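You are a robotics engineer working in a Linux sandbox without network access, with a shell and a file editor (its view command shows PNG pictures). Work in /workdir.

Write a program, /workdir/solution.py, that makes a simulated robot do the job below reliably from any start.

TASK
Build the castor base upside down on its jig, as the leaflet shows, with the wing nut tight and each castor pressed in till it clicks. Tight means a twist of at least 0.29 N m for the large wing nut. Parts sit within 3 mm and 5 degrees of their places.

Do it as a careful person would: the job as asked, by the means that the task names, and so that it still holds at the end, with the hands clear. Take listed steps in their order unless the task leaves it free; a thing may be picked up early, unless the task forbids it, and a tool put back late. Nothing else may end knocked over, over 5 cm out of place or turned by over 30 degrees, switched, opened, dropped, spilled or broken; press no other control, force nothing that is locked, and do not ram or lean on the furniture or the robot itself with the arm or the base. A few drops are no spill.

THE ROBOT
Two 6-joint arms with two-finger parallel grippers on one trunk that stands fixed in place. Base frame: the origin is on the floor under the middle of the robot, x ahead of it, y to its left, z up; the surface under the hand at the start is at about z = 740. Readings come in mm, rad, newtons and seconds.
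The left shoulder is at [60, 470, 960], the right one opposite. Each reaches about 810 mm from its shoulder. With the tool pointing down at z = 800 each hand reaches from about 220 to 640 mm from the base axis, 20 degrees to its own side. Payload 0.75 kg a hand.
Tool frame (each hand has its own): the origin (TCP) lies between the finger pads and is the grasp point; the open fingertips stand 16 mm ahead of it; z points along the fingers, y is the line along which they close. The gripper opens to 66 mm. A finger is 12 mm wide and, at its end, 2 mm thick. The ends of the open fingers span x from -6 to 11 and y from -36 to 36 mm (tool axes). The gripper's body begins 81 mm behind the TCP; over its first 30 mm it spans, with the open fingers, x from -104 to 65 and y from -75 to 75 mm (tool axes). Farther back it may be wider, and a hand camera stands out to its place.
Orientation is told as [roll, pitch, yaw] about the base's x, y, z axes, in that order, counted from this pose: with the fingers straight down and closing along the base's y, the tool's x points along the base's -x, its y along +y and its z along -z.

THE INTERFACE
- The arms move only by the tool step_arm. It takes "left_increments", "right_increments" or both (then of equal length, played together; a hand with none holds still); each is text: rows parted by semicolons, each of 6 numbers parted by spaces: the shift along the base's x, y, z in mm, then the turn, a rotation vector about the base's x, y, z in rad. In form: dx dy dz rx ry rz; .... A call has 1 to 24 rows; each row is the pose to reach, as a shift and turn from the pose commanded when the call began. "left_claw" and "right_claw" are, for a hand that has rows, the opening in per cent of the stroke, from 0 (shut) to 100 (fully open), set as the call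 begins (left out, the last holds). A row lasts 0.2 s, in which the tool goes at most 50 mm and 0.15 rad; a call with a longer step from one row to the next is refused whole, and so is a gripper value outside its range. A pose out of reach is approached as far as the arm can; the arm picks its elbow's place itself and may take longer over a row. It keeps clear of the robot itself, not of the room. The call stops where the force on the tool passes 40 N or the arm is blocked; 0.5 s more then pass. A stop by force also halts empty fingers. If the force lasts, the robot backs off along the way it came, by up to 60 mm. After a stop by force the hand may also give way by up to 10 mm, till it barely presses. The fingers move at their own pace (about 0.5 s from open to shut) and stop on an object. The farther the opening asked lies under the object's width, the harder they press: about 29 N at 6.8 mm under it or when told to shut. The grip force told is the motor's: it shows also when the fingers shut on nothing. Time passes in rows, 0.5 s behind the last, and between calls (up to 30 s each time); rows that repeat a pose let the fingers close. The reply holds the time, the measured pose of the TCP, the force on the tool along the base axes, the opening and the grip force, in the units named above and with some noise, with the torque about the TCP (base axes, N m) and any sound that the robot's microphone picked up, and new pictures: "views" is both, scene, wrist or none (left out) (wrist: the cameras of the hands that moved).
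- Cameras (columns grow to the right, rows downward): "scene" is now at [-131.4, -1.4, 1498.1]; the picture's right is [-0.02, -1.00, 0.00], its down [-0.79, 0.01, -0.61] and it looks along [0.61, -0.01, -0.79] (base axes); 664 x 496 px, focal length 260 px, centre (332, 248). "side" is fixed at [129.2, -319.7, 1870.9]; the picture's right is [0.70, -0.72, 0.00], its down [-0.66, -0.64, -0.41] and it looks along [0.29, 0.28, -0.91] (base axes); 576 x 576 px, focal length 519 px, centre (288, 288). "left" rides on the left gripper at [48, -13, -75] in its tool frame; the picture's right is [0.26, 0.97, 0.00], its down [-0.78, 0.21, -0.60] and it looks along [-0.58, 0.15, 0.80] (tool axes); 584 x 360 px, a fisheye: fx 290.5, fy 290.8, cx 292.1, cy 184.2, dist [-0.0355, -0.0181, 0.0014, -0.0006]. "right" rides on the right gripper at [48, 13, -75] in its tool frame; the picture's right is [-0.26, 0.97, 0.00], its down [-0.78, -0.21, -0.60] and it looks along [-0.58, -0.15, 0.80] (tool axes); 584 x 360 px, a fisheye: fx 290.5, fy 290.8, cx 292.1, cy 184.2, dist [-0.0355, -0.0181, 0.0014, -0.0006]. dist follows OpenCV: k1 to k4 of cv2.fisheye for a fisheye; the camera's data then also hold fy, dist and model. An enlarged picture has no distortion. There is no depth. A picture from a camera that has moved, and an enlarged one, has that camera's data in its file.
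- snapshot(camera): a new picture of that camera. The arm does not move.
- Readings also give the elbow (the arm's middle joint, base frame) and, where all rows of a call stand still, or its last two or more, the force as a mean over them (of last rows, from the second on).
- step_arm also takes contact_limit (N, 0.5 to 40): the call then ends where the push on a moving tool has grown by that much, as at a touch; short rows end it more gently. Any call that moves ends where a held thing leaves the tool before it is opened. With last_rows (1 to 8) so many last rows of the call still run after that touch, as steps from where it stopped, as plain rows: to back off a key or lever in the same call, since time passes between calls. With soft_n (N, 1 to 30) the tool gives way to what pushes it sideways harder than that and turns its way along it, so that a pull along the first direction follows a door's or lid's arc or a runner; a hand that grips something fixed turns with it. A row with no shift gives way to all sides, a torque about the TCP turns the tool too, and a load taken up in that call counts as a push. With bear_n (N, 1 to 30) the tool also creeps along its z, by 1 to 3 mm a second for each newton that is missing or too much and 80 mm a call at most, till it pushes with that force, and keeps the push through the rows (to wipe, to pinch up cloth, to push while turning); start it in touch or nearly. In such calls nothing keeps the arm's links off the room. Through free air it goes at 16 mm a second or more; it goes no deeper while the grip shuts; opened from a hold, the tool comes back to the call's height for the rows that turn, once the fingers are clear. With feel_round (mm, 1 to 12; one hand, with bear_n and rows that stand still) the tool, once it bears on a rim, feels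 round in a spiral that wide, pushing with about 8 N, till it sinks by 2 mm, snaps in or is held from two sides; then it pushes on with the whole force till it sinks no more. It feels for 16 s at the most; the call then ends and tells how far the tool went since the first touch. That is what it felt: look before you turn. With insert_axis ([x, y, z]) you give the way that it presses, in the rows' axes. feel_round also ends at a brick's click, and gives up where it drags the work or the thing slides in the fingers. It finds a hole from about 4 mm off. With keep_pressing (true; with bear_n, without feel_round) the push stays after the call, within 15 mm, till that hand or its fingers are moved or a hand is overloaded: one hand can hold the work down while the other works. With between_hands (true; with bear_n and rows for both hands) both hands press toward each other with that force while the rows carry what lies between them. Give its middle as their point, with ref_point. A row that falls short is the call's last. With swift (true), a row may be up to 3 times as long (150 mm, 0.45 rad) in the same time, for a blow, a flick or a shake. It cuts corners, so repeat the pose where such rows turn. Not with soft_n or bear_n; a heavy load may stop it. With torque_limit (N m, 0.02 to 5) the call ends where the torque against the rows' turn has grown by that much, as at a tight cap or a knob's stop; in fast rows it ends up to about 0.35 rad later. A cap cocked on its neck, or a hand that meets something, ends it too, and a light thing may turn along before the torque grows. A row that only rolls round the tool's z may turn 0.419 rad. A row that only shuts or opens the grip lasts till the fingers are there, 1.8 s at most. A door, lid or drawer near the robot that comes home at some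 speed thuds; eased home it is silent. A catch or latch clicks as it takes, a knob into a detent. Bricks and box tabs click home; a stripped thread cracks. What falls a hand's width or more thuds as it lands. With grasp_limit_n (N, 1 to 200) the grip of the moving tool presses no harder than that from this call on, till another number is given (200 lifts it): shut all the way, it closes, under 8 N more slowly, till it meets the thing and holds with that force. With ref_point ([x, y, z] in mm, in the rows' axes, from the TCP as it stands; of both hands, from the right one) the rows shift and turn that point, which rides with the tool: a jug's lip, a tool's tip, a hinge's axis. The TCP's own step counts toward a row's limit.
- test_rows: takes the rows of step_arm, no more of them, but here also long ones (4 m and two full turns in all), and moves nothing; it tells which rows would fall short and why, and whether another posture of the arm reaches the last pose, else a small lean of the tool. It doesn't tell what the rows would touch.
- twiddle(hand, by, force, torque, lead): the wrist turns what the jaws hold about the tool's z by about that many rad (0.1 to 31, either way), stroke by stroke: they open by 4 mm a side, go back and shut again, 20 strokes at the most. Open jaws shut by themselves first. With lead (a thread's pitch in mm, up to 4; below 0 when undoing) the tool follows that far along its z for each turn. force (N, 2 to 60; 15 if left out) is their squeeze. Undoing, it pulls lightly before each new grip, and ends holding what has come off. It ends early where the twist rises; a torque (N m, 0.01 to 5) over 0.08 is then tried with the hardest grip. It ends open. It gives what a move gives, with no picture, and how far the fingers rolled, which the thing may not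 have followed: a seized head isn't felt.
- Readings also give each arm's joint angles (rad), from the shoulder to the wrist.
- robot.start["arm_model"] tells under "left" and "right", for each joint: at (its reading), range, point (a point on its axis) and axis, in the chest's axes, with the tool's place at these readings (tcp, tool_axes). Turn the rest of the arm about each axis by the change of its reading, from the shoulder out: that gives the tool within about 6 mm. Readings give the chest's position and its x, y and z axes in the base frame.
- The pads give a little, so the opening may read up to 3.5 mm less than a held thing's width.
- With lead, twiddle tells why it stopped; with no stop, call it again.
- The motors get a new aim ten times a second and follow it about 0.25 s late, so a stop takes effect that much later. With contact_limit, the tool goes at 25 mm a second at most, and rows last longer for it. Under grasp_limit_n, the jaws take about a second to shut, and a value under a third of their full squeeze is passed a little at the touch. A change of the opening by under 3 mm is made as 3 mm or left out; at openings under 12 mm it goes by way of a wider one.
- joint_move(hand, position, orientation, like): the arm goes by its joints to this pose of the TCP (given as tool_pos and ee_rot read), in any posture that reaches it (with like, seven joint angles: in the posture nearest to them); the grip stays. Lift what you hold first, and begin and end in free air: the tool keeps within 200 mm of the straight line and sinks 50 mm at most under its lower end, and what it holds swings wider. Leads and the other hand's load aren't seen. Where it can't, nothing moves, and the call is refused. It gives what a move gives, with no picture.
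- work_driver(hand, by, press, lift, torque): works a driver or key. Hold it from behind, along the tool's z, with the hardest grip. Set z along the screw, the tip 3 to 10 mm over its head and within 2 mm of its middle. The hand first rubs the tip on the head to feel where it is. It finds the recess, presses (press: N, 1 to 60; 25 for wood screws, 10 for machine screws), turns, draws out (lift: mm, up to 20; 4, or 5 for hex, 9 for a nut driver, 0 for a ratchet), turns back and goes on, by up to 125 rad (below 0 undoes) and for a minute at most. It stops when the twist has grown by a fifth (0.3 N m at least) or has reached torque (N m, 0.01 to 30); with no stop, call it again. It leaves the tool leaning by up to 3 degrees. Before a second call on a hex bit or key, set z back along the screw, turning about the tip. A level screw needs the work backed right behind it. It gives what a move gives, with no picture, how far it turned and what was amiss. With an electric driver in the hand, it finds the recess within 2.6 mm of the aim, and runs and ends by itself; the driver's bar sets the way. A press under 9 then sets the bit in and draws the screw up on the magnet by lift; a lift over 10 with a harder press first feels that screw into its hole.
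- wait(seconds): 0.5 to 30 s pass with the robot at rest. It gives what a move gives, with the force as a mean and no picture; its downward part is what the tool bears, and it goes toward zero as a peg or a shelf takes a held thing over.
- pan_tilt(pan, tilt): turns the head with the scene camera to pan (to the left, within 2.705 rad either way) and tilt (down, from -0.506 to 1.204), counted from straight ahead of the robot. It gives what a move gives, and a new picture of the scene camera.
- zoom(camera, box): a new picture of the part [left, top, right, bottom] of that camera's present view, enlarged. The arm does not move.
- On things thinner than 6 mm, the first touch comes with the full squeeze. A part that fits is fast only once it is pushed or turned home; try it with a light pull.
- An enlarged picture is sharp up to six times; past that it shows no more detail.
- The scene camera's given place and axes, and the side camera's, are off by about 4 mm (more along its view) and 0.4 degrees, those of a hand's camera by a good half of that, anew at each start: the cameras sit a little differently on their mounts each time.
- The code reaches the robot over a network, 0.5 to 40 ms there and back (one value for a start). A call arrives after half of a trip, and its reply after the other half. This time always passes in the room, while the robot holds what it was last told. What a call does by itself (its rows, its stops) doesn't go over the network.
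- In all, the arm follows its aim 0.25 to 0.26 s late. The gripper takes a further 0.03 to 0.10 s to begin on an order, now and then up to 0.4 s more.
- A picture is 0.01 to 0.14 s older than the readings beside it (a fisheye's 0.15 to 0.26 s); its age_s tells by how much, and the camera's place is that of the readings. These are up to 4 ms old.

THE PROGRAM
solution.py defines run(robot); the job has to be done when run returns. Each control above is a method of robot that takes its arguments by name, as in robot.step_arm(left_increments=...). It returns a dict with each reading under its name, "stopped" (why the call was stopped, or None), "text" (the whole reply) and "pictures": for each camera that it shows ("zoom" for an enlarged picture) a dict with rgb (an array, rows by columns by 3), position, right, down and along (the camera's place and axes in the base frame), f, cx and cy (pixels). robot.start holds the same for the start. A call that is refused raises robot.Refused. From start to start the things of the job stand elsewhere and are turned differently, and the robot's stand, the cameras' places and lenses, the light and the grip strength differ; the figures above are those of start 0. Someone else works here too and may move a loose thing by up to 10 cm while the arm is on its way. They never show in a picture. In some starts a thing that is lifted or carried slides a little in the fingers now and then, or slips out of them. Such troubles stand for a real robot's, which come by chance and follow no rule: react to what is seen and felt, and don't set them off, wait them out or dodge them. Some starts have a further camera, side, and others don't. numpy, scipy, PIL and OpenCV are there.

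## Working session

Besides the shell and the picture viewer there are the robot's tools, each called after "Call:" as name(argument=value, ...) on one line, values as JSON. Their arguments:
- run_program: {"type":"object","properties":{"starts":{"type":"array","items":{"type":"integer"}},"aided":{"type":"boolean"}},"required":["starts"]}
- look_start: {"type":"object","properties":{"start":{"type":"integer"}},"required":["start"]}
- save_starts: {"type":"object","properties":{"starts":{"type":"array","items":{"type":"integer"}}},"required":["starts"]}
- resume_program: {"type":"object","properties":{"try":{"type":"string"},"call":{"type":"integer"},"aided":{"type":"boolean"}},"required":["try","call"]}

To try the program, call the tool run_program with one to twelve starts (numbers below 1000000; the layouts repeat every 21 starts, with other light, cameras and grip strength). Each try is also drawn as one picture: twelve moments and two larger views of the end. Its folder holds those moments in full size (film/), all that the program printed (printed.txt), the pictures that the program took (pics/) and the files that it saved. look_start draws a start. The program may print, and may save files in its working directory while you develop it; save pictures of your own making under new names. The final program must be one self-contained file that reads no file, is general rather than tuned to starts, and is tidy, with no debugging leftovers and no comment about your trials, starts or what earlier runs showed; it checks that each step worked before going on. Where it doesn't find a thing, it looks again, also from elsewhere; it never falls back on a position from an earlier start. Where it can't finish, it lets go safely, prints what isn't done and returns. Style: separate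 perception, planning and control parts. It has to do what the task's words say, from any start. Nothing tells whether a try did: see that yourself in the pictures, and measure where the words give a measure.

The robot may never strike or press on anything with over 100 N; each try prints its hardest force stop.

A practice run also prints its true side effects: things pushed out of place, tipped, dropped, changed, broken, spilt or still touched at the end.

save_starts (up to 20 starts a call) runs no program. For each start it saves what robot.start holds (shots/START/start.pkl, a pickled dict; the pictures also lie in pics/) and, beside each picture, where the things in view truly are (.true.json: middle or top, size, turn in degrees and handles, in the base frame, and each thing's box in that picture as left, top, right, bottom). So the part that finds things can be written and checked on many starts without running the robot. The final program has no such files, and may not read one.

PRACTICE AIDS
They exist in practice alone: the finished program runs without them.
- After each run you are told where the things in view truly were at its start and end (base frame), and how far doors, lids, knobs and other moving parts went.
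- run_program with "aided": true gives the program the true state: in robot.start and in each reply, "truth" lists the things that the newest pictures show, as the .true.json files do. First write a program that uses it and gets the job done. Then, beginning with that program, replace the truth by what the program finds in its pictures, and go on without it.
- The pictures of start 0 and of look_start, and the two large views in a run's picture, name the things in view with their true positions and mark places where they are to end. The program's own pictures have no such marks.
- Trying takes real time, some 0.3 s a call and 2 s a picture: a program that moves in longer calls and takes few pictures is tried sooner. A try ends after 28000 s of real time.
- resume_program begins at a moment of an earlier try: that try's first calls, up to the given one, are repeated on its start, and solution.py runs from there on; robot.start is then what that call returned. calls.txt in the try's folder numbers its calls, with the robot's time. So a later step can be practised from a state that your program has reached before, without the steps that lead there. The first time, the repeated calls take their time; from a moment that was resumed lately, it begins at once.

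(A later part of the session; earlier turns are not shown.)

View /workdir/viz/a.png

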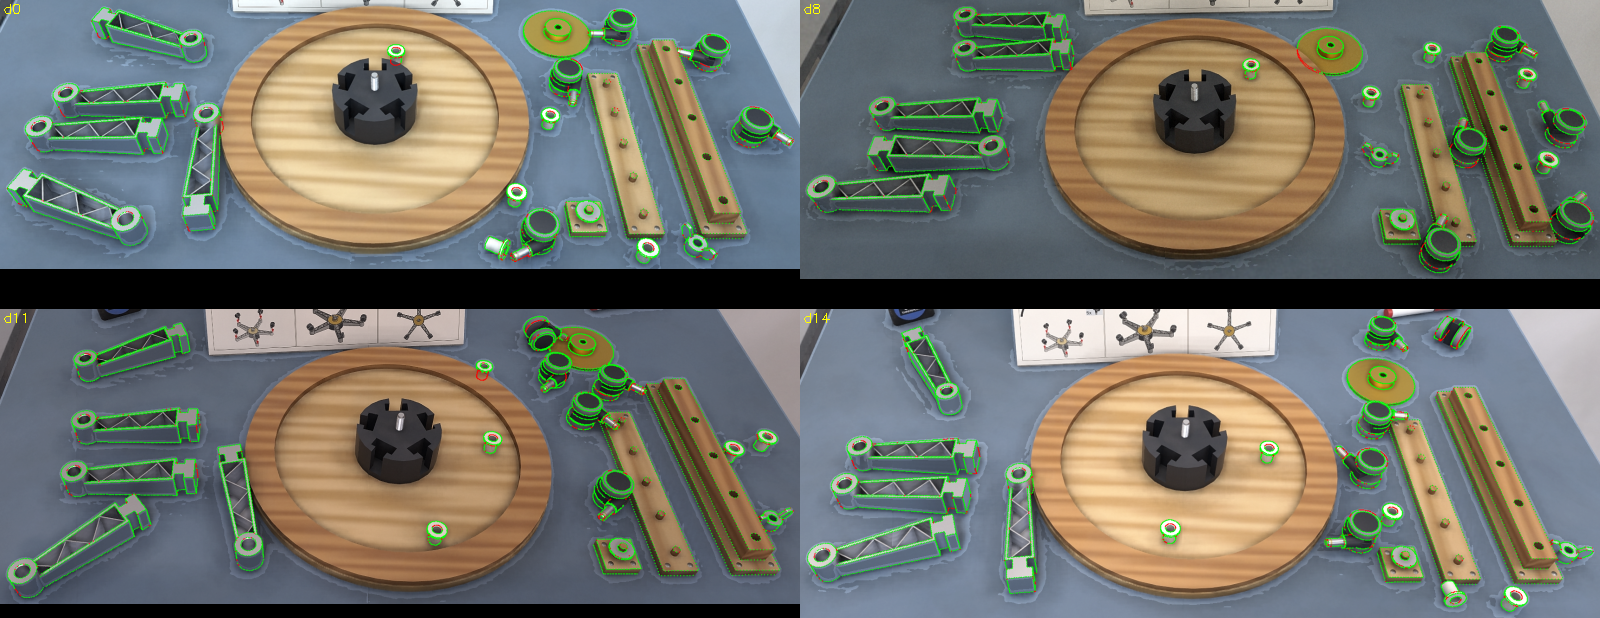

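```bash
cd /workdir; ls; wc -l src/*; cat dev/mk.sh; cat src/00_head.py src/10_shape.py
```

```text
__pycache__
dev
pics
runs
shots
solution.py
src
start0
viz
   123 src/00_head.py
   123 src/10_shape.py
   215 src/11_parts.py
    33 src/12_fittings.py
   212 src/20_fit.py
    48 src/21_relief.py
   151 src/22_search.py
   222 src/23_survey.py
    81 src/24_scene.py
   191 src/25_observer.py
    82 src/26_calib.py
    78 src/30_kin.py
   118 src/31_space.py
    95 src/32_grips.py
   266 src/33_plan.py
   199 src/40_arm.py
  2237 total
#!/bin/bash
# experiment build: all finished src pieces + dbg + experiment
cd /workdir; cat $(ls src/*.py | grep -v '^src/9') dev/dbg.py "$@" > solution.py; python3 -m py_compile solution.py && echo built
"""Builds the five-legged castor base upside down on its jig, in the leaflet's order.

Parts of the program: geometry, part models, perception, planning, control and the job itself.
Lengths are in mm and angles in rad; a pose is a 4 x 4 matrix in the robot's base frame.
"""
import dataclasses
import functools
import itertools
import math

import cv2
import numpy as np
from scipy.spatial import ConvexHull, KDTree
from scipy.spatial.transform import Rotation

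# ======================================================================================
# Geometry
# ======================================================================================

EX, EY, EZ = np.eye(3)
DEG = math.pi / 180
DOWN = np.diag([-1.0, 1.0, -1.0])       # the tool's axes with the fingers straight down


def unit(v):
    v = np.asarray(v, float)
    return v / np.maximum(np.linalg.norm(v, axis=-1, keepdims=True), 1e-12)


def norm(v):
    return float(np.linalg.norm(v))


def wrap(angle):
    return (angle + math.pi) % (2 * math.pi) - math.pi


def rot(vector):
    """The rotation matrix of a rotation vector."""
    return cv2.Rodrigues(np.array(vector, float))[0]


def rotvec(matrix):
    return Rotation.from_matrix(matrix[:3, :3]).as_rotvec()


def frame(rotation=np.eye(3), at=(0, 0, 0)):
    """A pose, or a stack of poses for a stack of rotations or places."""
    pose = np.zeros(np.broadcast_shapes(np.shape(rotation)[:-2], np.shape(at)[:-1]) + (4, 4))
    pose[..., :3, :3], pose[..., :3, 3], pose[..., 3, 3] = rotation, at, 1
    return pose


def shift(*xyz):
    return frame(at=xyz[0] if len(xyz) == 1 else xyz)


def turn(axis, angle):
    """The turn about an axis by an angle, or a stack of turns for an array of angles."""
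    cross, angle = np.cross(np.eye(3), axis), np.asarray(angle)[..., None, None]
    return frame(np.eye(3) + np.sin(angle) * cross + (1 - np.cos(angle)) * (cross @ cross))


def inverse(pose):
    axes = np.swapaxes(pose[..., :3, :3], -1, -2)
    return frame(axes, -(axes @ pose[..., :3, 3:])[..., 0])


def apply(pose, points):
    """Points as they lie at a pose, or at each of a stack of poses."""
    turned = np.asarray(points, float) @ np.swapaxes(pose[..., :3, :3], -1, -2)
    return turned + (pose[..., None, :3, 3] if turned.ndim >= pose.ndim > 2 else pose[..., :3, 3])


def turned_about(pose, point, axis, angle):
    """The pose, turned about an axis through a point; both are given in the base frame."""
    return shift(point) @ turn(axis, angle) @ shift(-np.asarray(point)) @ pose


def raised(pose, height):
    return shift(0, 0, height) @ pose


def lean(pose):
    """The angle between a pose's z and the vertical."""
    return angle_between(pose[:3, 2], EZ)


def heading(vector):
    return math.atan2(vector[1], vector[0])


def angle_between(a, b):
    return math.acos(float(np.clip(unit(a) @ unit(b), -1, 1)))


def swing(a, b):
    """The smallest rotation that takes direction a to direction b."""
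    return rot(unit(np.cross(a, b)) * angle_between(a, b))


def twist(step):
    """The pose that a shift and a rotation vector (six numbers) stand for."""
    return frame(rot(step[3:]), step[:3])


def untwist(pose):
    return np.r_[pose[:3, 3], rotvec(pose)]


def difference(goal, pose):
    """The shift and rotation vector, along the base's axes, from pose to goal."""
    return np.r_[goal[:3, 3] - pose[:3, 3], rotvec(goal[:3, :3] @ pose[:3, :3].T)]


def stepped(pose, step):
    """The pose after a shift and a turn about its origin, both along the base's axes."""
    return frame(rot(step[3:]) @ pose[:3, :3], pose[:3, 3] + step[:3])


def blend(a, b, share):
    return stepped(a, difference(b, a) * share)


# ======================================================================================
# Part models
# ======================================================================================

class Solid:
    """A convex piece of a thing."""

    def __init__(self, points):
        points = np.asarray(points, float)
        hull = ConvexHull(points)
        self.points = points[hull.vertices]
        self.planes = np.unique(hull.equations.round(5), axis=0)
        self.centre = (self.points.min(0) + self.points.max(0)) / 2
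        self.radius = float(np.linalg.norm(self.points - self.centre, axis=1).max())


class Shape:
    """A rigid thing: its sharp edges and round walls for the eye, and its convex pieces."""

    def __init__(self, step=2.0, name="thing"):
        self.step, self.name = step, name
        self.edges = np.zeros((0, 12))      # place, tangent and the normals of the two faces
        self.walls = np.zeros((0, 9))       # place on the axis, axis, radius, its slope, spare
        self.solids = []
        self.sketches = {}                  # samples of the edges in sight, by way of looking

    def points(self):
        return np.vstack([solid.points for solid in self.solids])

    def cloud(self):
        """Some two hundred points all over it."""
        points = np.r_[self.points, self.edges[:, :3]]
        return points[::1 + len(points) // 200]

    def middle(self):
        return (self.points.min(0) + self.points.max(0)) / 2

    def radius(self):
        return float(np.linalg.norm(self.points - self.middle, axis=1).max())

    def corners(self, margin):
        return np.array(list(itertools.product(*zip(self.points.min(0) - margin,
                                                    self.points.max(0) + margin))))

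    def line(self, a, b, normal_a, normal_b):
        a, b = np.array(a, float), np.array(b, float)
        count = max(1, round(norm(b - a) / self.step + 0.013))
        places = a + np.outer((np.arange(count) + 0.5) / count, b - a)
        rest = np.r_[unit(b - a), unit(normal_a), unit(normal_b)]
        self.edges = np.vstack([self.edges, np.c_[places, np.tile(rest, (count, 1))]])

    def outline(self, corners, z, facing=1, closed=True):
        """The level edges of an anticlockwise outline; z may be one height for each corner."""
        corners = np.c_[corners, np.broadcast_to(z, len(corners))]
        for a, b in list(zip(corners, np.roll(corners, -1, 0)))[:None if closed else -1]:
            self.line(a, b, facing * EZ, np.cross(b - a, EZ))

    def upright(self, before, corner, after, low, high):
        """The upright edge at a corner of an anticlockwise outline."""
        a, b, c = (np.r_[p, 0.0] for p in (before, corner, after))
        self.line(b + low * EZ, b + high * EZ, np.cross(b - a, EZ), np.cross(c - b, EZ))

    def ring(self, radius, z, facing=1, outward=1, base=np.eye(4), arc=(0, 2 * math.pi)):
        count = max(3, round(radius * (arc[1] - arc[0]) / self.step + 0.013))
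        angles = arc[0] + (np.arange(count) + 0.5) / count * (arc[1] - arc[0])
        radial = np.c_[np.cos(angles), np.sin(angles), 0 * angles]
        axes = base[:3, :3].T
        rows = np.c_[apply(base, radial * radius + z * EZ), np.cross(EZ, radial) @ axes,
                     np.tile(facing * EZ @ axes, (count, 1)), outward * radial @ axes]
        self.edges = np.vstack([self.edges, rows])

    def wall(self, radius, low, high, base=np.eye(4), top_radius=None):
        """A round wall, seen by its two outlines."""
        slope = 0 if top_radius is None else (top_radius - radius) / (high - low)
        count = max(1, round((high - low) / self.step + 0.013))
        rise = (np.arange(count) + 0.5) / count * (high - low)
        rows = np.c_[apply(base, np.outer(low + rise, EZ)), np.tile(base[:3, 2], (count, 1)),
                     radius + slope * rise, np.full(count, slope), np.zeros(count)]
        self.walls = np.vstack([self.walls, rows])

    def drum(self, radius, low, high, base=np.eye(4), top_radius=None, sides=16):
        angles = np.arange(sides) * 2 * math.pi / sides
        circle = np.c_[np.cos(angles), np.sin(angles), 0 * angles]
        points = np.r_[circle * radius + low * EZ, circle * (top_radius or radius) + high * EZ]
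        self.solids.append(Solid(apply(base, points)))

    def block(self, xs, ys, zs, base=np.eye(4)):
        self.solids.append(Solid(apply(base, list(itertools.product(xs, ys, zs)))))

    def board(self, half_length, half_width, low, high, base=np.eye(4)):
        """A plain block with its edges."""
        corners = np.array([(1, 1), (-1, 1), (-1, -1), (1, -1)]) * [half_length, half_width]
        corners += base[:2, 3]
        self.outline(corners, high)
        self.outline(corners, low, -1)
        self.block((-half_length, half_length), (-half_width, half_width), (low, high), base)

    def facing(self, eye):
        """The edge samples that face an eye in the thing's frame: places, tangents, numbers."""
        sight = unit(eye - self.edges[:, :3])
        front = np.maximum((sight * self.edges[:, 6:9]).sum(1), (sight * self.edges[:, 9:]).sum(1))
        keep = np.flatnonzero(front > 0.05)
        places, tangents, numbers = [self.edges[keep, :3]], [self.edges[keep, 3:6]], [keep]
        if len(self.walls):
            centre, axis = self.walls[:, :3], self.walls[:, 3:6]
            radius, slope = self.walls[:, 6:7], self.walls[:, 7:8]
            rise = ((eye - centre) * axis).sum(1, keepdims=True)
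            across = eye - centre - rise * axis
            cosine = (radius + slope * rise) / np.linalg.norm(across, axis=1, keepdims=True)
            keep = np.flatnonzero(abs(cosine[:, 0]) < 0.9)
            sine = np.sqrt(np.maximum(1 - cosine ** 2, 0))
            for k, side in enumerate((1, -1)):
                radial = unit(across) * cosine + side * sine * np.cross(axis, unit(across))
                places.append((centre + radial * radius)[keep])
                tangents.append(unit(axis + radial * slope)[keep])
                numbers.append(keep + len(self.edges) + k * len(self.walls))
        return np.vstack(places), np.vstack(tangents), np.concatenate(numbers)
```

```bash
cd /workdir; cat src/11_parts.py src/12_fittings.py src/20_fit.py
```

```text
TABLE = 740.0                               # the work top's height
HUB_TOP, STUD_TOP, JIG_FLOOR, SLOT_FLOOR = 62.0, 89.0, 12.0, 22.0       # above the work top
SLOT_ANGLES = [k * 72 * DEG for k in (0, 1, -1, 2, -2)]


def hub_shape():
    """The hub on its jig. Origin: on the work top under the stud; x: along one slot."""
    hub = Shape(2.5, "hub")
    radius, back, front, wide, neck = 57.9, 33.25, 47.0, 15.93, 8.93
    mouth, gap = math.sqrt(radius ** 2 - neck ** 2), math.asin(neck / radius)
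    slot = np.array([(mouth - 2, -neck - 10), (mouth, -neck), (front, -neck), (front, -wide),
                     (back, -wide), (back, wide), (front, wide), (front, neck), (mouth, neck),
                     (mouth - 2, neck + 10)])
    for angle in SLOT_ANGLES:
        corners = slot @ rot(EZ * angle)[:2, :2].T
        hub.outline(corners[1:-1], HUB_TOP, closed=False)
        hub.ring(radius, HUB_TOP, arc=(angle + gap, angle + 72 * DEG - gap))
        hub.upright(*corners[:3], SLOT_FLOOR, HUB_TOP)
        hub.upright(*corners[-3:], SLOT_FLOOR, HUB_TOP)
    hub.ring(radius, JIG_FLOOR, facing=-1)
    hub.wall(radius, JIG_FLOOR, HUB_TOP)
    hub.drum(radius - 0.5, 0, HUB_TOP, sides=25)
    hub.wall(4.85, HUB_TOP + 1, STUD_TOP - 1.5)
    hub.ring(4.0, STUD_TOP)
    hub.drum(4.9, HUB_TOP, STUD_TOP)
    hub.step = 7.0
    hub.ring(213.7, 21.7)
    hub.ring(172.4, 21.7, outward=-1)
    hub.ring(172.4, JIG_FLOOR, facing=-1, outward=-1)
    hub.ring(215.6, 0, facing=-1)
    return hub



def finger_shape(side):
    """One finger, in the tool's axes, where it stands when the gripper is shut."""
    finger = Shape(1.5)
    near, far, heel, apex, knee, back, ridge = np.array(
        [(8.5, 0.35, 16.65), (-0.95, 0, 15.85), (-22.2, 5.75, -45), (2.3, 1.65, 0),
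         (10.35, 5.4, -40), (8.5, 1.9, 16.65), (18.45, 20.15, -30)]) * [1, side, 1]
    for a, b in ((near, far), (far, heel), (apex, knee), (back, ridge)):
        finger.line(a, b, -side * EY, -side * EY)
    root = np.array([(27, 6, -45), (27, 20, -45), (-22, 20, -45), (-1, 2, 16)]) * [1, side, 1]
    finger.solids.append(Solid([near, far, heel, back, ridge, *root]))
    return finger


FINGERS = {side: finger_shape(side) for side in (1, -1)}
HUB = hub_shape()


LEG_SEAT, SOCKET, SOCKET_TOP = 122.5, 72.0, 38.4    # a leg's middle from the stud; along and up a leg


def leg_shape():
    """A leg. Origin: the middle of its underside; x: from the T-shaped head to the socket."""
    leg = Shape(2.0, "leg")
    half = [(59, 13.08, 27.6), (-63.03, 18.03, 40), (-63.03, 8.6, 40), (-75.83, 8.6, 40),
            (-75.83, 15.47, 40), (-89, 15.47, 40)]
    corners = np.array(half + [(x, -y, z) for x, y, z in half[::-1]])
    leg.outline(corners[:, :2], corners[:, 2], closed=False)
    leg.outline(corners[:, :2], 3.8, -1, closed=False)
    for k in (1, 4, 5, 6, 7, 10):
        leg.upright(*corners[k - 1:k + 2, :2], 3.8, 40)
    near, far, mirror = np.array([-59.8, 14.7, 39.7]), np.array([56, 10.0, 27.9]), [1, -1, 1]
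    for a, b in ((near, far), (near * mirror, far * mirror), (near, near * mirror)):
        leg.line(a, b, EZ, EZ)
    socket = shift(SOCKET, 0, 0)
    leg.ring(16.93, SOCKET_TOP, base=socket)
    leg.ring(9.45, SOCKET_TOP, outward=-1, base=socket)
    leg.ring(16.93, 3.8, -1, base=socket, arc=(-2.3, 2.3))
    leg.wall(16.93, 3.8, SOCKET_TOP, socket)
    leg.drum(16.93, 0, SOCKET_TOP, socket)
    leg.block((-89, -75.83), (-15.47, 15.47), (0, 40))
    leg.block((-75.83, -63.03), (-8.6, 8.6), (0, 40))
    leg.solids.append(Solid([(x, y * side, z * up) for x, y, z in half[:2]
                             for side in (1, -1) for up in (0, 1)]))
    return leg


STEM, AXLE = 21.3, np.array([14.1, 0.0, 29.0])      # a castor's stem length and its axle's middle


def castor_shape():
    """A castor. Origin: on the stem, under its collar; z: away from the stem's tip; y: the axle."""
    castor = Shape(1.5, "castor")
    castor.wall(5.02, 1.6 - STEM, 0)
    castor.ring(3.4, -STEM, -1)
    castor.ring(5.02, 1.6 - STEM, -1)
    castor.drum(5.02, 1 - STEM, 0, sides=10)
    castor.ring(8.0, 0, -1)
    castor.ring(8.0, 1.7)
    castor.wall(8.4, 2.2, 14)
    castor.drum(8.2, 0, 25, sides=12)
    for side in (1, -1):
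        wheel = shift(AXLE) @ turn(EX, -side * math.pi / 2)
        castor.ring(16.07, 21.2, base=wheel)
        castor.ring(20, 19.56, base=wheel)
        castor.ring(20, 10, -1, base=wheel)
        castor.wall(20, 10, 19.56, wheel)
        castor.ring(22.7, 5.45, base=wheel, arc=sorted((-0.25 * side, 1.6 * side)))
        castor.drum(20, 10, 19.56, wheel, sides=20)
        castor.drum(20, 19.56, 21.2, wheel, 18.5, sides=12)
    arc = np.linspace(-0.25, 1.8, 8)
    hood = np.r_[np.c_[np.cos(arc), 0 * arc, -np.sin(arc)] * 22.7, [[0, 0, 5]]] + AXLE
    castor.solids.append(Solid(np.r_[hood + 5.45 * EY, hood - 5.45 * EY]))
    return castor


BUSH_TOP, FLANGE = 25.0, 2.7


def bush_shape():
    """A bush. Origin: the middle of its narrow end; z: toward the flange."""
    bush = Shape(1.3, "bush")
    bush.ring(12.5, BUSH_TOP)
    bush.ring(12.5, BUSH_TOP - FLANGE, -1)
    bush.drum(12.5, BUSH_TOP - FLANGE, BUSH_TOP, sides=20)
    bush.ring(6.5, BUSH_TOP, outward=-1)
    bush.wall(8.02, 1.8, BUSH_TOP - FLANGE)
    bush.ring(8.02, 1.8, -1)
    bush.ring(5.3, 0, -1, outward=-1)
    bush.drum(8.02, 0.3, BUSH_TOP - FLANGE)
    return bush


def nut_shape():
    """The wing nut. Origin: the middle of its seat; x: along the wings."""
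    nut = Shape(1.3, "wing nut")
    nut.ring(11.5, 14.15)
    nut.ring(5.3, 14.15, outward=-1)
    nut.wall(11.5, 0, 14.15)
    nut.ring(11.5, 0, -1)
    nut.drum(11.5, 0, 14.15)
    wing = [(9.6, 2.8), (19.2, 6.2), (24.8, 16), (24, 24.7), (16.4, 24.85), (8, 12.6)]
    for side in (1, -1):
        nut.solids.append(Solid([(x * side, y, z) for x, z in wing for y in (2.33, -2.33)]))
        for ((x0, z0), (x1, z1)), y in itertools.product(zip(wing, wing[1:]), (2.33, -2.33)):
            nut.line((x0 * side, y, z0), (x1 * side, y, z1), ((z1 - z0) * side, 0, x0 - x1), (0, y, 0))
    return nut


WASHER_TOP, WASHER_REST = 2.5, 22.3                 # its thickness, and its height on its stand


def washer_shape():
    washer = Shape(1.5, "washer")
    washer.ring(15, WASHER_TOP)
    washer.ring(15, 0, -1)
    washer.ring(5.3, WASHER_TOP, outward=-1)
    for k in range(6):
        washer.block((5.3, 14), (-5.3, 5.3), (0, WASHER_TOP), turn(EZ, k * math.pi / 3))
    return washer


def stand_shape():
    """The washer's stand."""
    stand = Shape(2.0, "stand")
    stand.board(21.85, 21.85, 0, 11.75)
    stand.wall(11.5, 11.75, WASHER_REST)
    stand.drum(11.5, 11.75, WASHER_REST)
    stand.ring(4.6, 30.3)
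    stand.drum(4.6, WASHER_REST, 30.3, sides=10)
    return stand


def peg_board_shape():
    board = Shape(4.0, "peg board")
    board.board(135.4, 21.85, 0, 11.7)
    for k in range(-2, 3):
        board.ring(4.6, 21.4, base=shift(55.2 * k, 0, 0))
        board.drum(4.6, 11.7, 21.4, shift(55.2 * k, 0, 0), sides=8)
    return board


def rack_shape():
    rack = Shape(4.0, "rack")
    rack.board(165.6, 28, 0, 11.5)
    rack.board(150.8, 16, 11.5, 35)
    for k in range(-2, 3):
        rack.ring(5.6, 35, outward=-1, base=shift(66.3 * k, 0, 0))
    return rack


def jig_shape():
    """The jig's floor and rim as an obstacle; its edges are part of the hub's shape."""
    jig = Shape()
    jig.drum(215.6, 0, JIG_FLOOR, sides=40)
    for k in range(24):
        jig.block((172.4, 213.7), (-26, 26), (0, 21.7), turn(EZ, k * 15 * DEG))
    return jig


DISC_TOP = 16.0


def disc_shape():
    """The clamp disc. Origin: the middle of its flat side; z: toward the boss."""
    disc = Shape(2.5, "clamp disc")
    disc.ring(52, 3.8)
    disc.ring(52, 0, -1)
    disc.drum(52, 0, 3.8, sides=32)
    disc.step = 1.5
    disc.ring(20, DISC_TOP)
    disc.ring(20, 3.8, -1)
    disc.wall(20, 3.8, DISC_TOP)
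    disc.drum(20, 3.8, DISC_TOP, sides=24)
    disc.ring(5.4, DISC_TOP, outward=-1)
    return disc


LEG, CASTOR, BUSH, NUT = leg_shape(), castor_shape(), bush_shape(), nut_shape()
WASHER, STAND, DISC = washer_shape(), stand_shape(), disc_shape()
PEG_BOARD, RACK, JIG = peg_board_shape(), rack_shape(), jig_shape()


@dataclasses.dataclass
class Fitting:
    """How a kind of part goes in. Heights are those of the part over its seat."""

    count: int
    seat: np.ndarray            # in the frame of its support
    support: Shape
    entry: float                # where its leading end meets the mouth
    end: float                  # where the hand takes it before letting go
    play: float                 # how far off the middle its leading end may be at the mouth
    tip: tuple = (0, 0, 0)      # the leading end, in the part's frame
    spins: int = 24             # in how many turns about its z it may be offered


FITTINGS = {                    # in the leaflet's order
    LEG: Fitting(5, shift(LEG_SEAT, 0, SLOT_FLOOR), HUB, 40, -5, 0.5, tip=(-82, 0, 0), spins=1),
    DISC: Fitting(1, shift(0, 0, HUB_TOP), HUB, STUD_TOP - HUB_TOP, -3, 0.7),
    WASHER: Fitting(1, shift(0, 0, HUB_TOP + DISC_TOP), HUB, STUD_TOP - HUB_TOP - DISC_TOP, 5.5, 0.7),
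    NUT: Fitting(1, shift(0, 0, STUD_TOP - 1.5), HUB, 2, -4, 0.6),
    BUSH: Fitting(5, shift(SOCKET, 0, SOCKET_TOP + FLANGE - BUSH_TOP), LEG, BUSH_TOP - FLANGE, 6, 0.8),
    CASTOR: Fitting(5, shift(SOCKET, 0, SOCKET_TOP + FLANGE), LEG, STEM, 0, 0.7, tip=(0, 0, -STEM))}


def support_pose(shape, slot):
    """The frame, in the hub's, that the seat of a part in one of the five slots is given in."""
    station = turn(EZ, slot * 72 * DEG)
    return station @ FITTINGS[LEG].seat if FITTINGS[shape].support is LEG else station


def seat_pose(shape, slot):
    return support_pose(shape, slot) @ FITTINGS[shape].seat

# ======================================================================================
# Perception
# ======================================================================================

class Body:
    """A pose that a fit may adjust, with the spread of its first guess along its own axes."""

    def __init__(self, pose, spread=None, shape=None):
        self.pose, self.guess, self.shape = pose.copy(), pose.copy(), shape
        self.spread = None if spread is None else np.asarray(spread, float)
        if self.spread is not None and self.spread.ndim == 1:
            self.spread = np.diag(self.spread ** 2)
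        self.covariance = self.spread
        self.support, self.seen = 0.0, 0

    @property
    def evidence(self):
        """How many more of its edge samples found an edge than would by chance."""
        return self.seen * (self.support - 0.35)

    @property
    def centre(self):
        return apply(self.pose, self.shape.middle)


def level_spread(pose, across, up, lean, spin):
    """The covariance, along a pose's own axes, of spreads that are given along the base's."""
    axes = np.kron(np.eye(2), pose[:3, :3].T)
    return axes @ np.diag(np.square([across, across, up, lean, lean, spin])) @ axes.T


class View:
    """A picture without distortion, and the camera that took it."""

    def __init__(self, picture, camera=None):
        self.rgb = np.asarray(picture["rgb"])
        axes = np.c_[picture["right"], picture["down"], picture["along"]]
        self.told = frame(Rotation.from_matrix(axes).as_matrix(), picture["position"])
        self.camera = camera or Body(self.told)
        self.f, self.centre = picture["f"], np.array([picture["cx"], picture["cy"]]) - 0.5
        self.size = np.array(self.rgb.shape[1::-1])
        self.covers = []                    # (shape, pose) of what stands in the way
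        self.tensors = {}

    def project(self, points):
        local = apply(inverse(self.camera.pose), points)
        return local[..., :2] / np.maximum(local[..., 2:], 1.0) * self.f + self.centre

    def on_level(self, pixels, z):
        """Where the rays through these pixels meet a level plane."""
        pixels = np.asarray(pixels, float)
        rays = np.concatenate([(pixels - self.centre) / self.f, np.ones_like(pixels[..., :1])], -1)
        rays = rays @ self.camera.pose[:3, :3].T
        return self.camera.pose[:3, 3] + rays * (z - self.camera.pose[2, 3]) / rays[..., 2:]

    def contains(self, pixels, margin=0):
        return ((pixels >= margin) & (pixels <= self.size - 1 - margin)).all(-1)

    def tensor(self, blur):
        """The products of the colour gradients, relative to the brightness round about."""
        if blur not in self.tensors:
            smooth = cv2.GaussianBlur(self.rgb.astype(np.float32), (0, 0), blur)
            light = cv2.GaussianBlur(smooth.mean(2), (0, 0), 4 + 2 * blur) + 40
            gain = (math.hypot(blur, 0.9) / 8 / light)[..., None]
            gx = cv2.Sobel(smooth, -1, 1, 0) * gain
            gy = cv2.Sobel(smooth, -1, 0, 1) * gain
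            self.tensors[blur] = np.dstack([(gx * gx).mean(2), (gx * gy).mean(2), (gy * gy).mean(2)])
        return self.tensors[blur]

    def contrast(self, pixels, normals, blur):
        """How strong an edge with these normals is at these pixels (samples x places x 2)."""
        tensor = cv2.remap(self.tensor(blur), pixels.astype(np.float32), None, cv2.INTER_LINEAR)
        x, y = normals[:, :1], normals[:, 1:]
        across = tensor[..., 0] * x * x + 2 * tensor[..., 1] * x * y + tensor[..., 2] * y * y
        along = tensor[..., 0] + tensor[..., 2] - across
        return np.sqrt(np.maximum(across - 3 * along, 0))


def hidden(eye, points, covers):
    """Which of the points a convex piece of the covers, (shape, pose) each, hides from the eye."""
    result = np.zeros(len(points), bool)
    for shape, pose in covers:
        back = inverse(pose)
        start = apply(back, eye)
        rays = apply(back, points) - start
        lengths = np.linalg.norm(rays, axis=1)
        for solid in shape.solids:
            to_centre = solid.centre - start
            reach = rays @ to_centre / lengths
            near = np.flatnonzero((to_centre @ to_centre - reach ** 2 < solid.radius ** 2) & ~result)
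            if not len(near):
                continue
            height = solid.planes[:, :3] @ start + solid.planes[:, 3] + 0.3
            rate = rays[near] @ solid.planes[:, :3].T
            cross = -height / np.where(abs(rate) < 1e-9, 1e-9, rate)
            enter = np.where(rate < 0, cross, 0).max(1)
            leave = np.where(rate >= 0, cross, 1).min(1)
            result[near] = enter < np.minimum(leave, 1)
    return result


def visible_edges(view, body, others=()):
    """The edge samples of a body that the view shows: places, tangents (own frame), numbers."""
    eye = view.camera.pose[:3, 3]
    places, tangents, numbers = body.shape.facing(apply(inverse(body.pose), eye))
    world = apply(body.pose, places)
    ahead = (world - eye) @ view.camera.pose[:3, 2] > 10
    keep = np.flatnonzero(ahead & view.contains(view.project(world), 3))
    covers = [(b.shape, b.pose) for b in dict.fromkeys([body, *others])]
    covers += [(s, view.camera.pose @ p if mounted else p) for s, p, mounted in view.covers]
    keep = keep[~hidden(eye, world[keep], covers)]
    return places[keep], tangents[keep], numbers[keep]


def edge_pixels(view, body, places, tangents):
    """Where edge samples lie in the picture, their normals there and their camera coordinates."""
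    relative = inverse(view.camera.pose) @ body.pose
    local = apply(relative, places)
    along = tangents @ relative[:3, :3].T
    flat = local[:, :2] / local[:, 2:]
    way = unit(along[:, :2] - flat * along[:, 2:])
    return flat * view.f + view.centre, np.c_[-way[:, 1], way[:, 0]], local


FAINT = 0.018       # the contrast at which an edge counts half


def match_edges(view, pixels, normals, width):
    """The offset of the picture's edge from each sample along its normal, and its trust."""
    blur = 0.7 if width < 3 else 1.2
    steps = np.arange(-math.ceil(2.5 * width) - 1, math.ceil(2.5 * width) + 2.0)
    profile = view.contrast(pixels[:, None] + normals[:, None] * steps[:, None], normals, blur)
    left, middle, right = profile[:, :-2], profile[:, 1:-1], profile[:, 2:]
    peak = (middle > left) & (middle >= right)
    offsets = steps[1:-1] + peak * (left - right) / np.minimum(2 * (left - 2 * middle + right), -1e-9)
    rivals = cv2.dilate(profile, np.ones((1, 7), np.uint8))[:, 1:-1]
    strength = peak * middle ** 2 / (middle ** 2 + FAINT ** 2 + (0.3 * rivals) ** 2)
    weight = strength ** 2 * np.exp(-0.5 * (offsets / width) ** 2)
    total = weight.sum(1)
    return (weight * offsets).sum(1) / np.maximum(total, 1e-9), total / (total + 0.15)


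def fit(sightings, widths=(5, 3, 2, 1.3, 1, 1)):
    """Adjusts the free bodies and cameras till the models' edges lie on the pictures' edges.

    sightings is a list of (view, bodies). Each body is left with its covariance, the number of
    its edge samples that were in sight and the share of them that found an edge.
    """
    bodies = dict.fromkeys(b for view, group in sightings for b in (view.camera, *group))
    free = [b for b in bodies if b.spread is not None]
    slots = {b: slice(6 * i, 6 * i + 6) for i, b in enumerate(free)}
    samples = {}
    for count, width in enumerate(widths):
        normal, pull = np.zeros((6 * len(free),) * 2), np.zeros(6 * len(free))
        for body in free:
            weight = np.linalg.inv(body.spread)
            normal[slots[body], slots[body]] = weight
            pull[slots[body]] = weight @ untwist(inverse(body.pose) @ body.guess)
        trusts = {b: [] for b in bodies}
        for view, group in sightings:
            for body in group:
                if count % 2 == 0:
                    samples[view, body] = visible_edges(view, body, group)
                places, tangents, _ = samples[view, body]
                if not len(places):
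                    continue
                pixels, normals, local = edge_pixels(view, body, places, tangents)
                offsets, trust = match_edges(view, pixels, normals, width)
                trusts[body].append(trust)
                slope = np.c_[normals, -(normals * local[:, :2]).sum(1) / local[:, 2]]
                slope *= view.f / local[:, 2:]
                jacobian = np.zeros((len(places), len(pull)))
                if view.camera in slots:
                    jacobian[:, slots[view.camera]] = np.c_[-slope, np.cross(slope, local)]
                if body in slots:
                    own = slope @ (view.camera.pose[:3, :3].T @ body.pose[:3, :3])
                    jacobian[:, slots[body]] = np.c_[own, np.cross(places, own)]
                weighted = jacobian.T * (trust / (1.5 * width ** 2))
                normal += weighted @ jacobian
                pull += weighted @ offsets
        covariance = np.linalg.inv(normal) if free else normal
        step = covariance @ pull
        for body in free:
            body.pose = body.pose @ twist(step[slots[body]])
            body.covariance = covariance[slots[body], slots[body]]
    for body, parts in trusts.items():
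        body.seen = sum(map(len, parts))
        body.support = float(np.concatenate(parts).mean()) if parts else 0.0


def best_offset(view, bodies, reach):
    """The shift in the picture, up to reach pixels, that lays the bodies' edges best on its edges."""
    found = [edge_pixels(view, b, *visible_edges(view, b, bodies)[:2])[:2] for b in bodies]
    pixels, normals = (np.vstack(part) for part in zip(*found))
    if len(pixels) < 8:
        return np.zeros(2), 0.0
    thin = slice(None, None, 1 + len(pixels) // 300)
    pitch = max(1.5, reach / 14)
    steps = np.arange(-round(reach / pitch), round(reach / pitch) + 1) * pitch
    grid = np.stack(np.meshgrid(steps, steps), -1).reshape(-1, 2)
    contrast = view.contrast(pixels[thin, None] + grid, normals[thin], 1.2 if pitch < 3 else 2.0)
    score = (contrast ** 2 / (contrast ** 2 + (2 * FAINT) ** 2)).mean(0)
    best = np.argmax(score * (1 - 0.15 * (grid ** 2).sum(1) / reach ** 2))
    return grid[best], float(score[best])


def aim_camera(view, bodies, reach):
    """Turns the view's camera so that the bodies fall where the picture shows them."""
    offset, _ = best_offset(view, bodies, reach)
    view.camera.pose = view.camera.pose @ frame(rot(np.array([offset[1], -offset[0], 0]) / view.f))
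```

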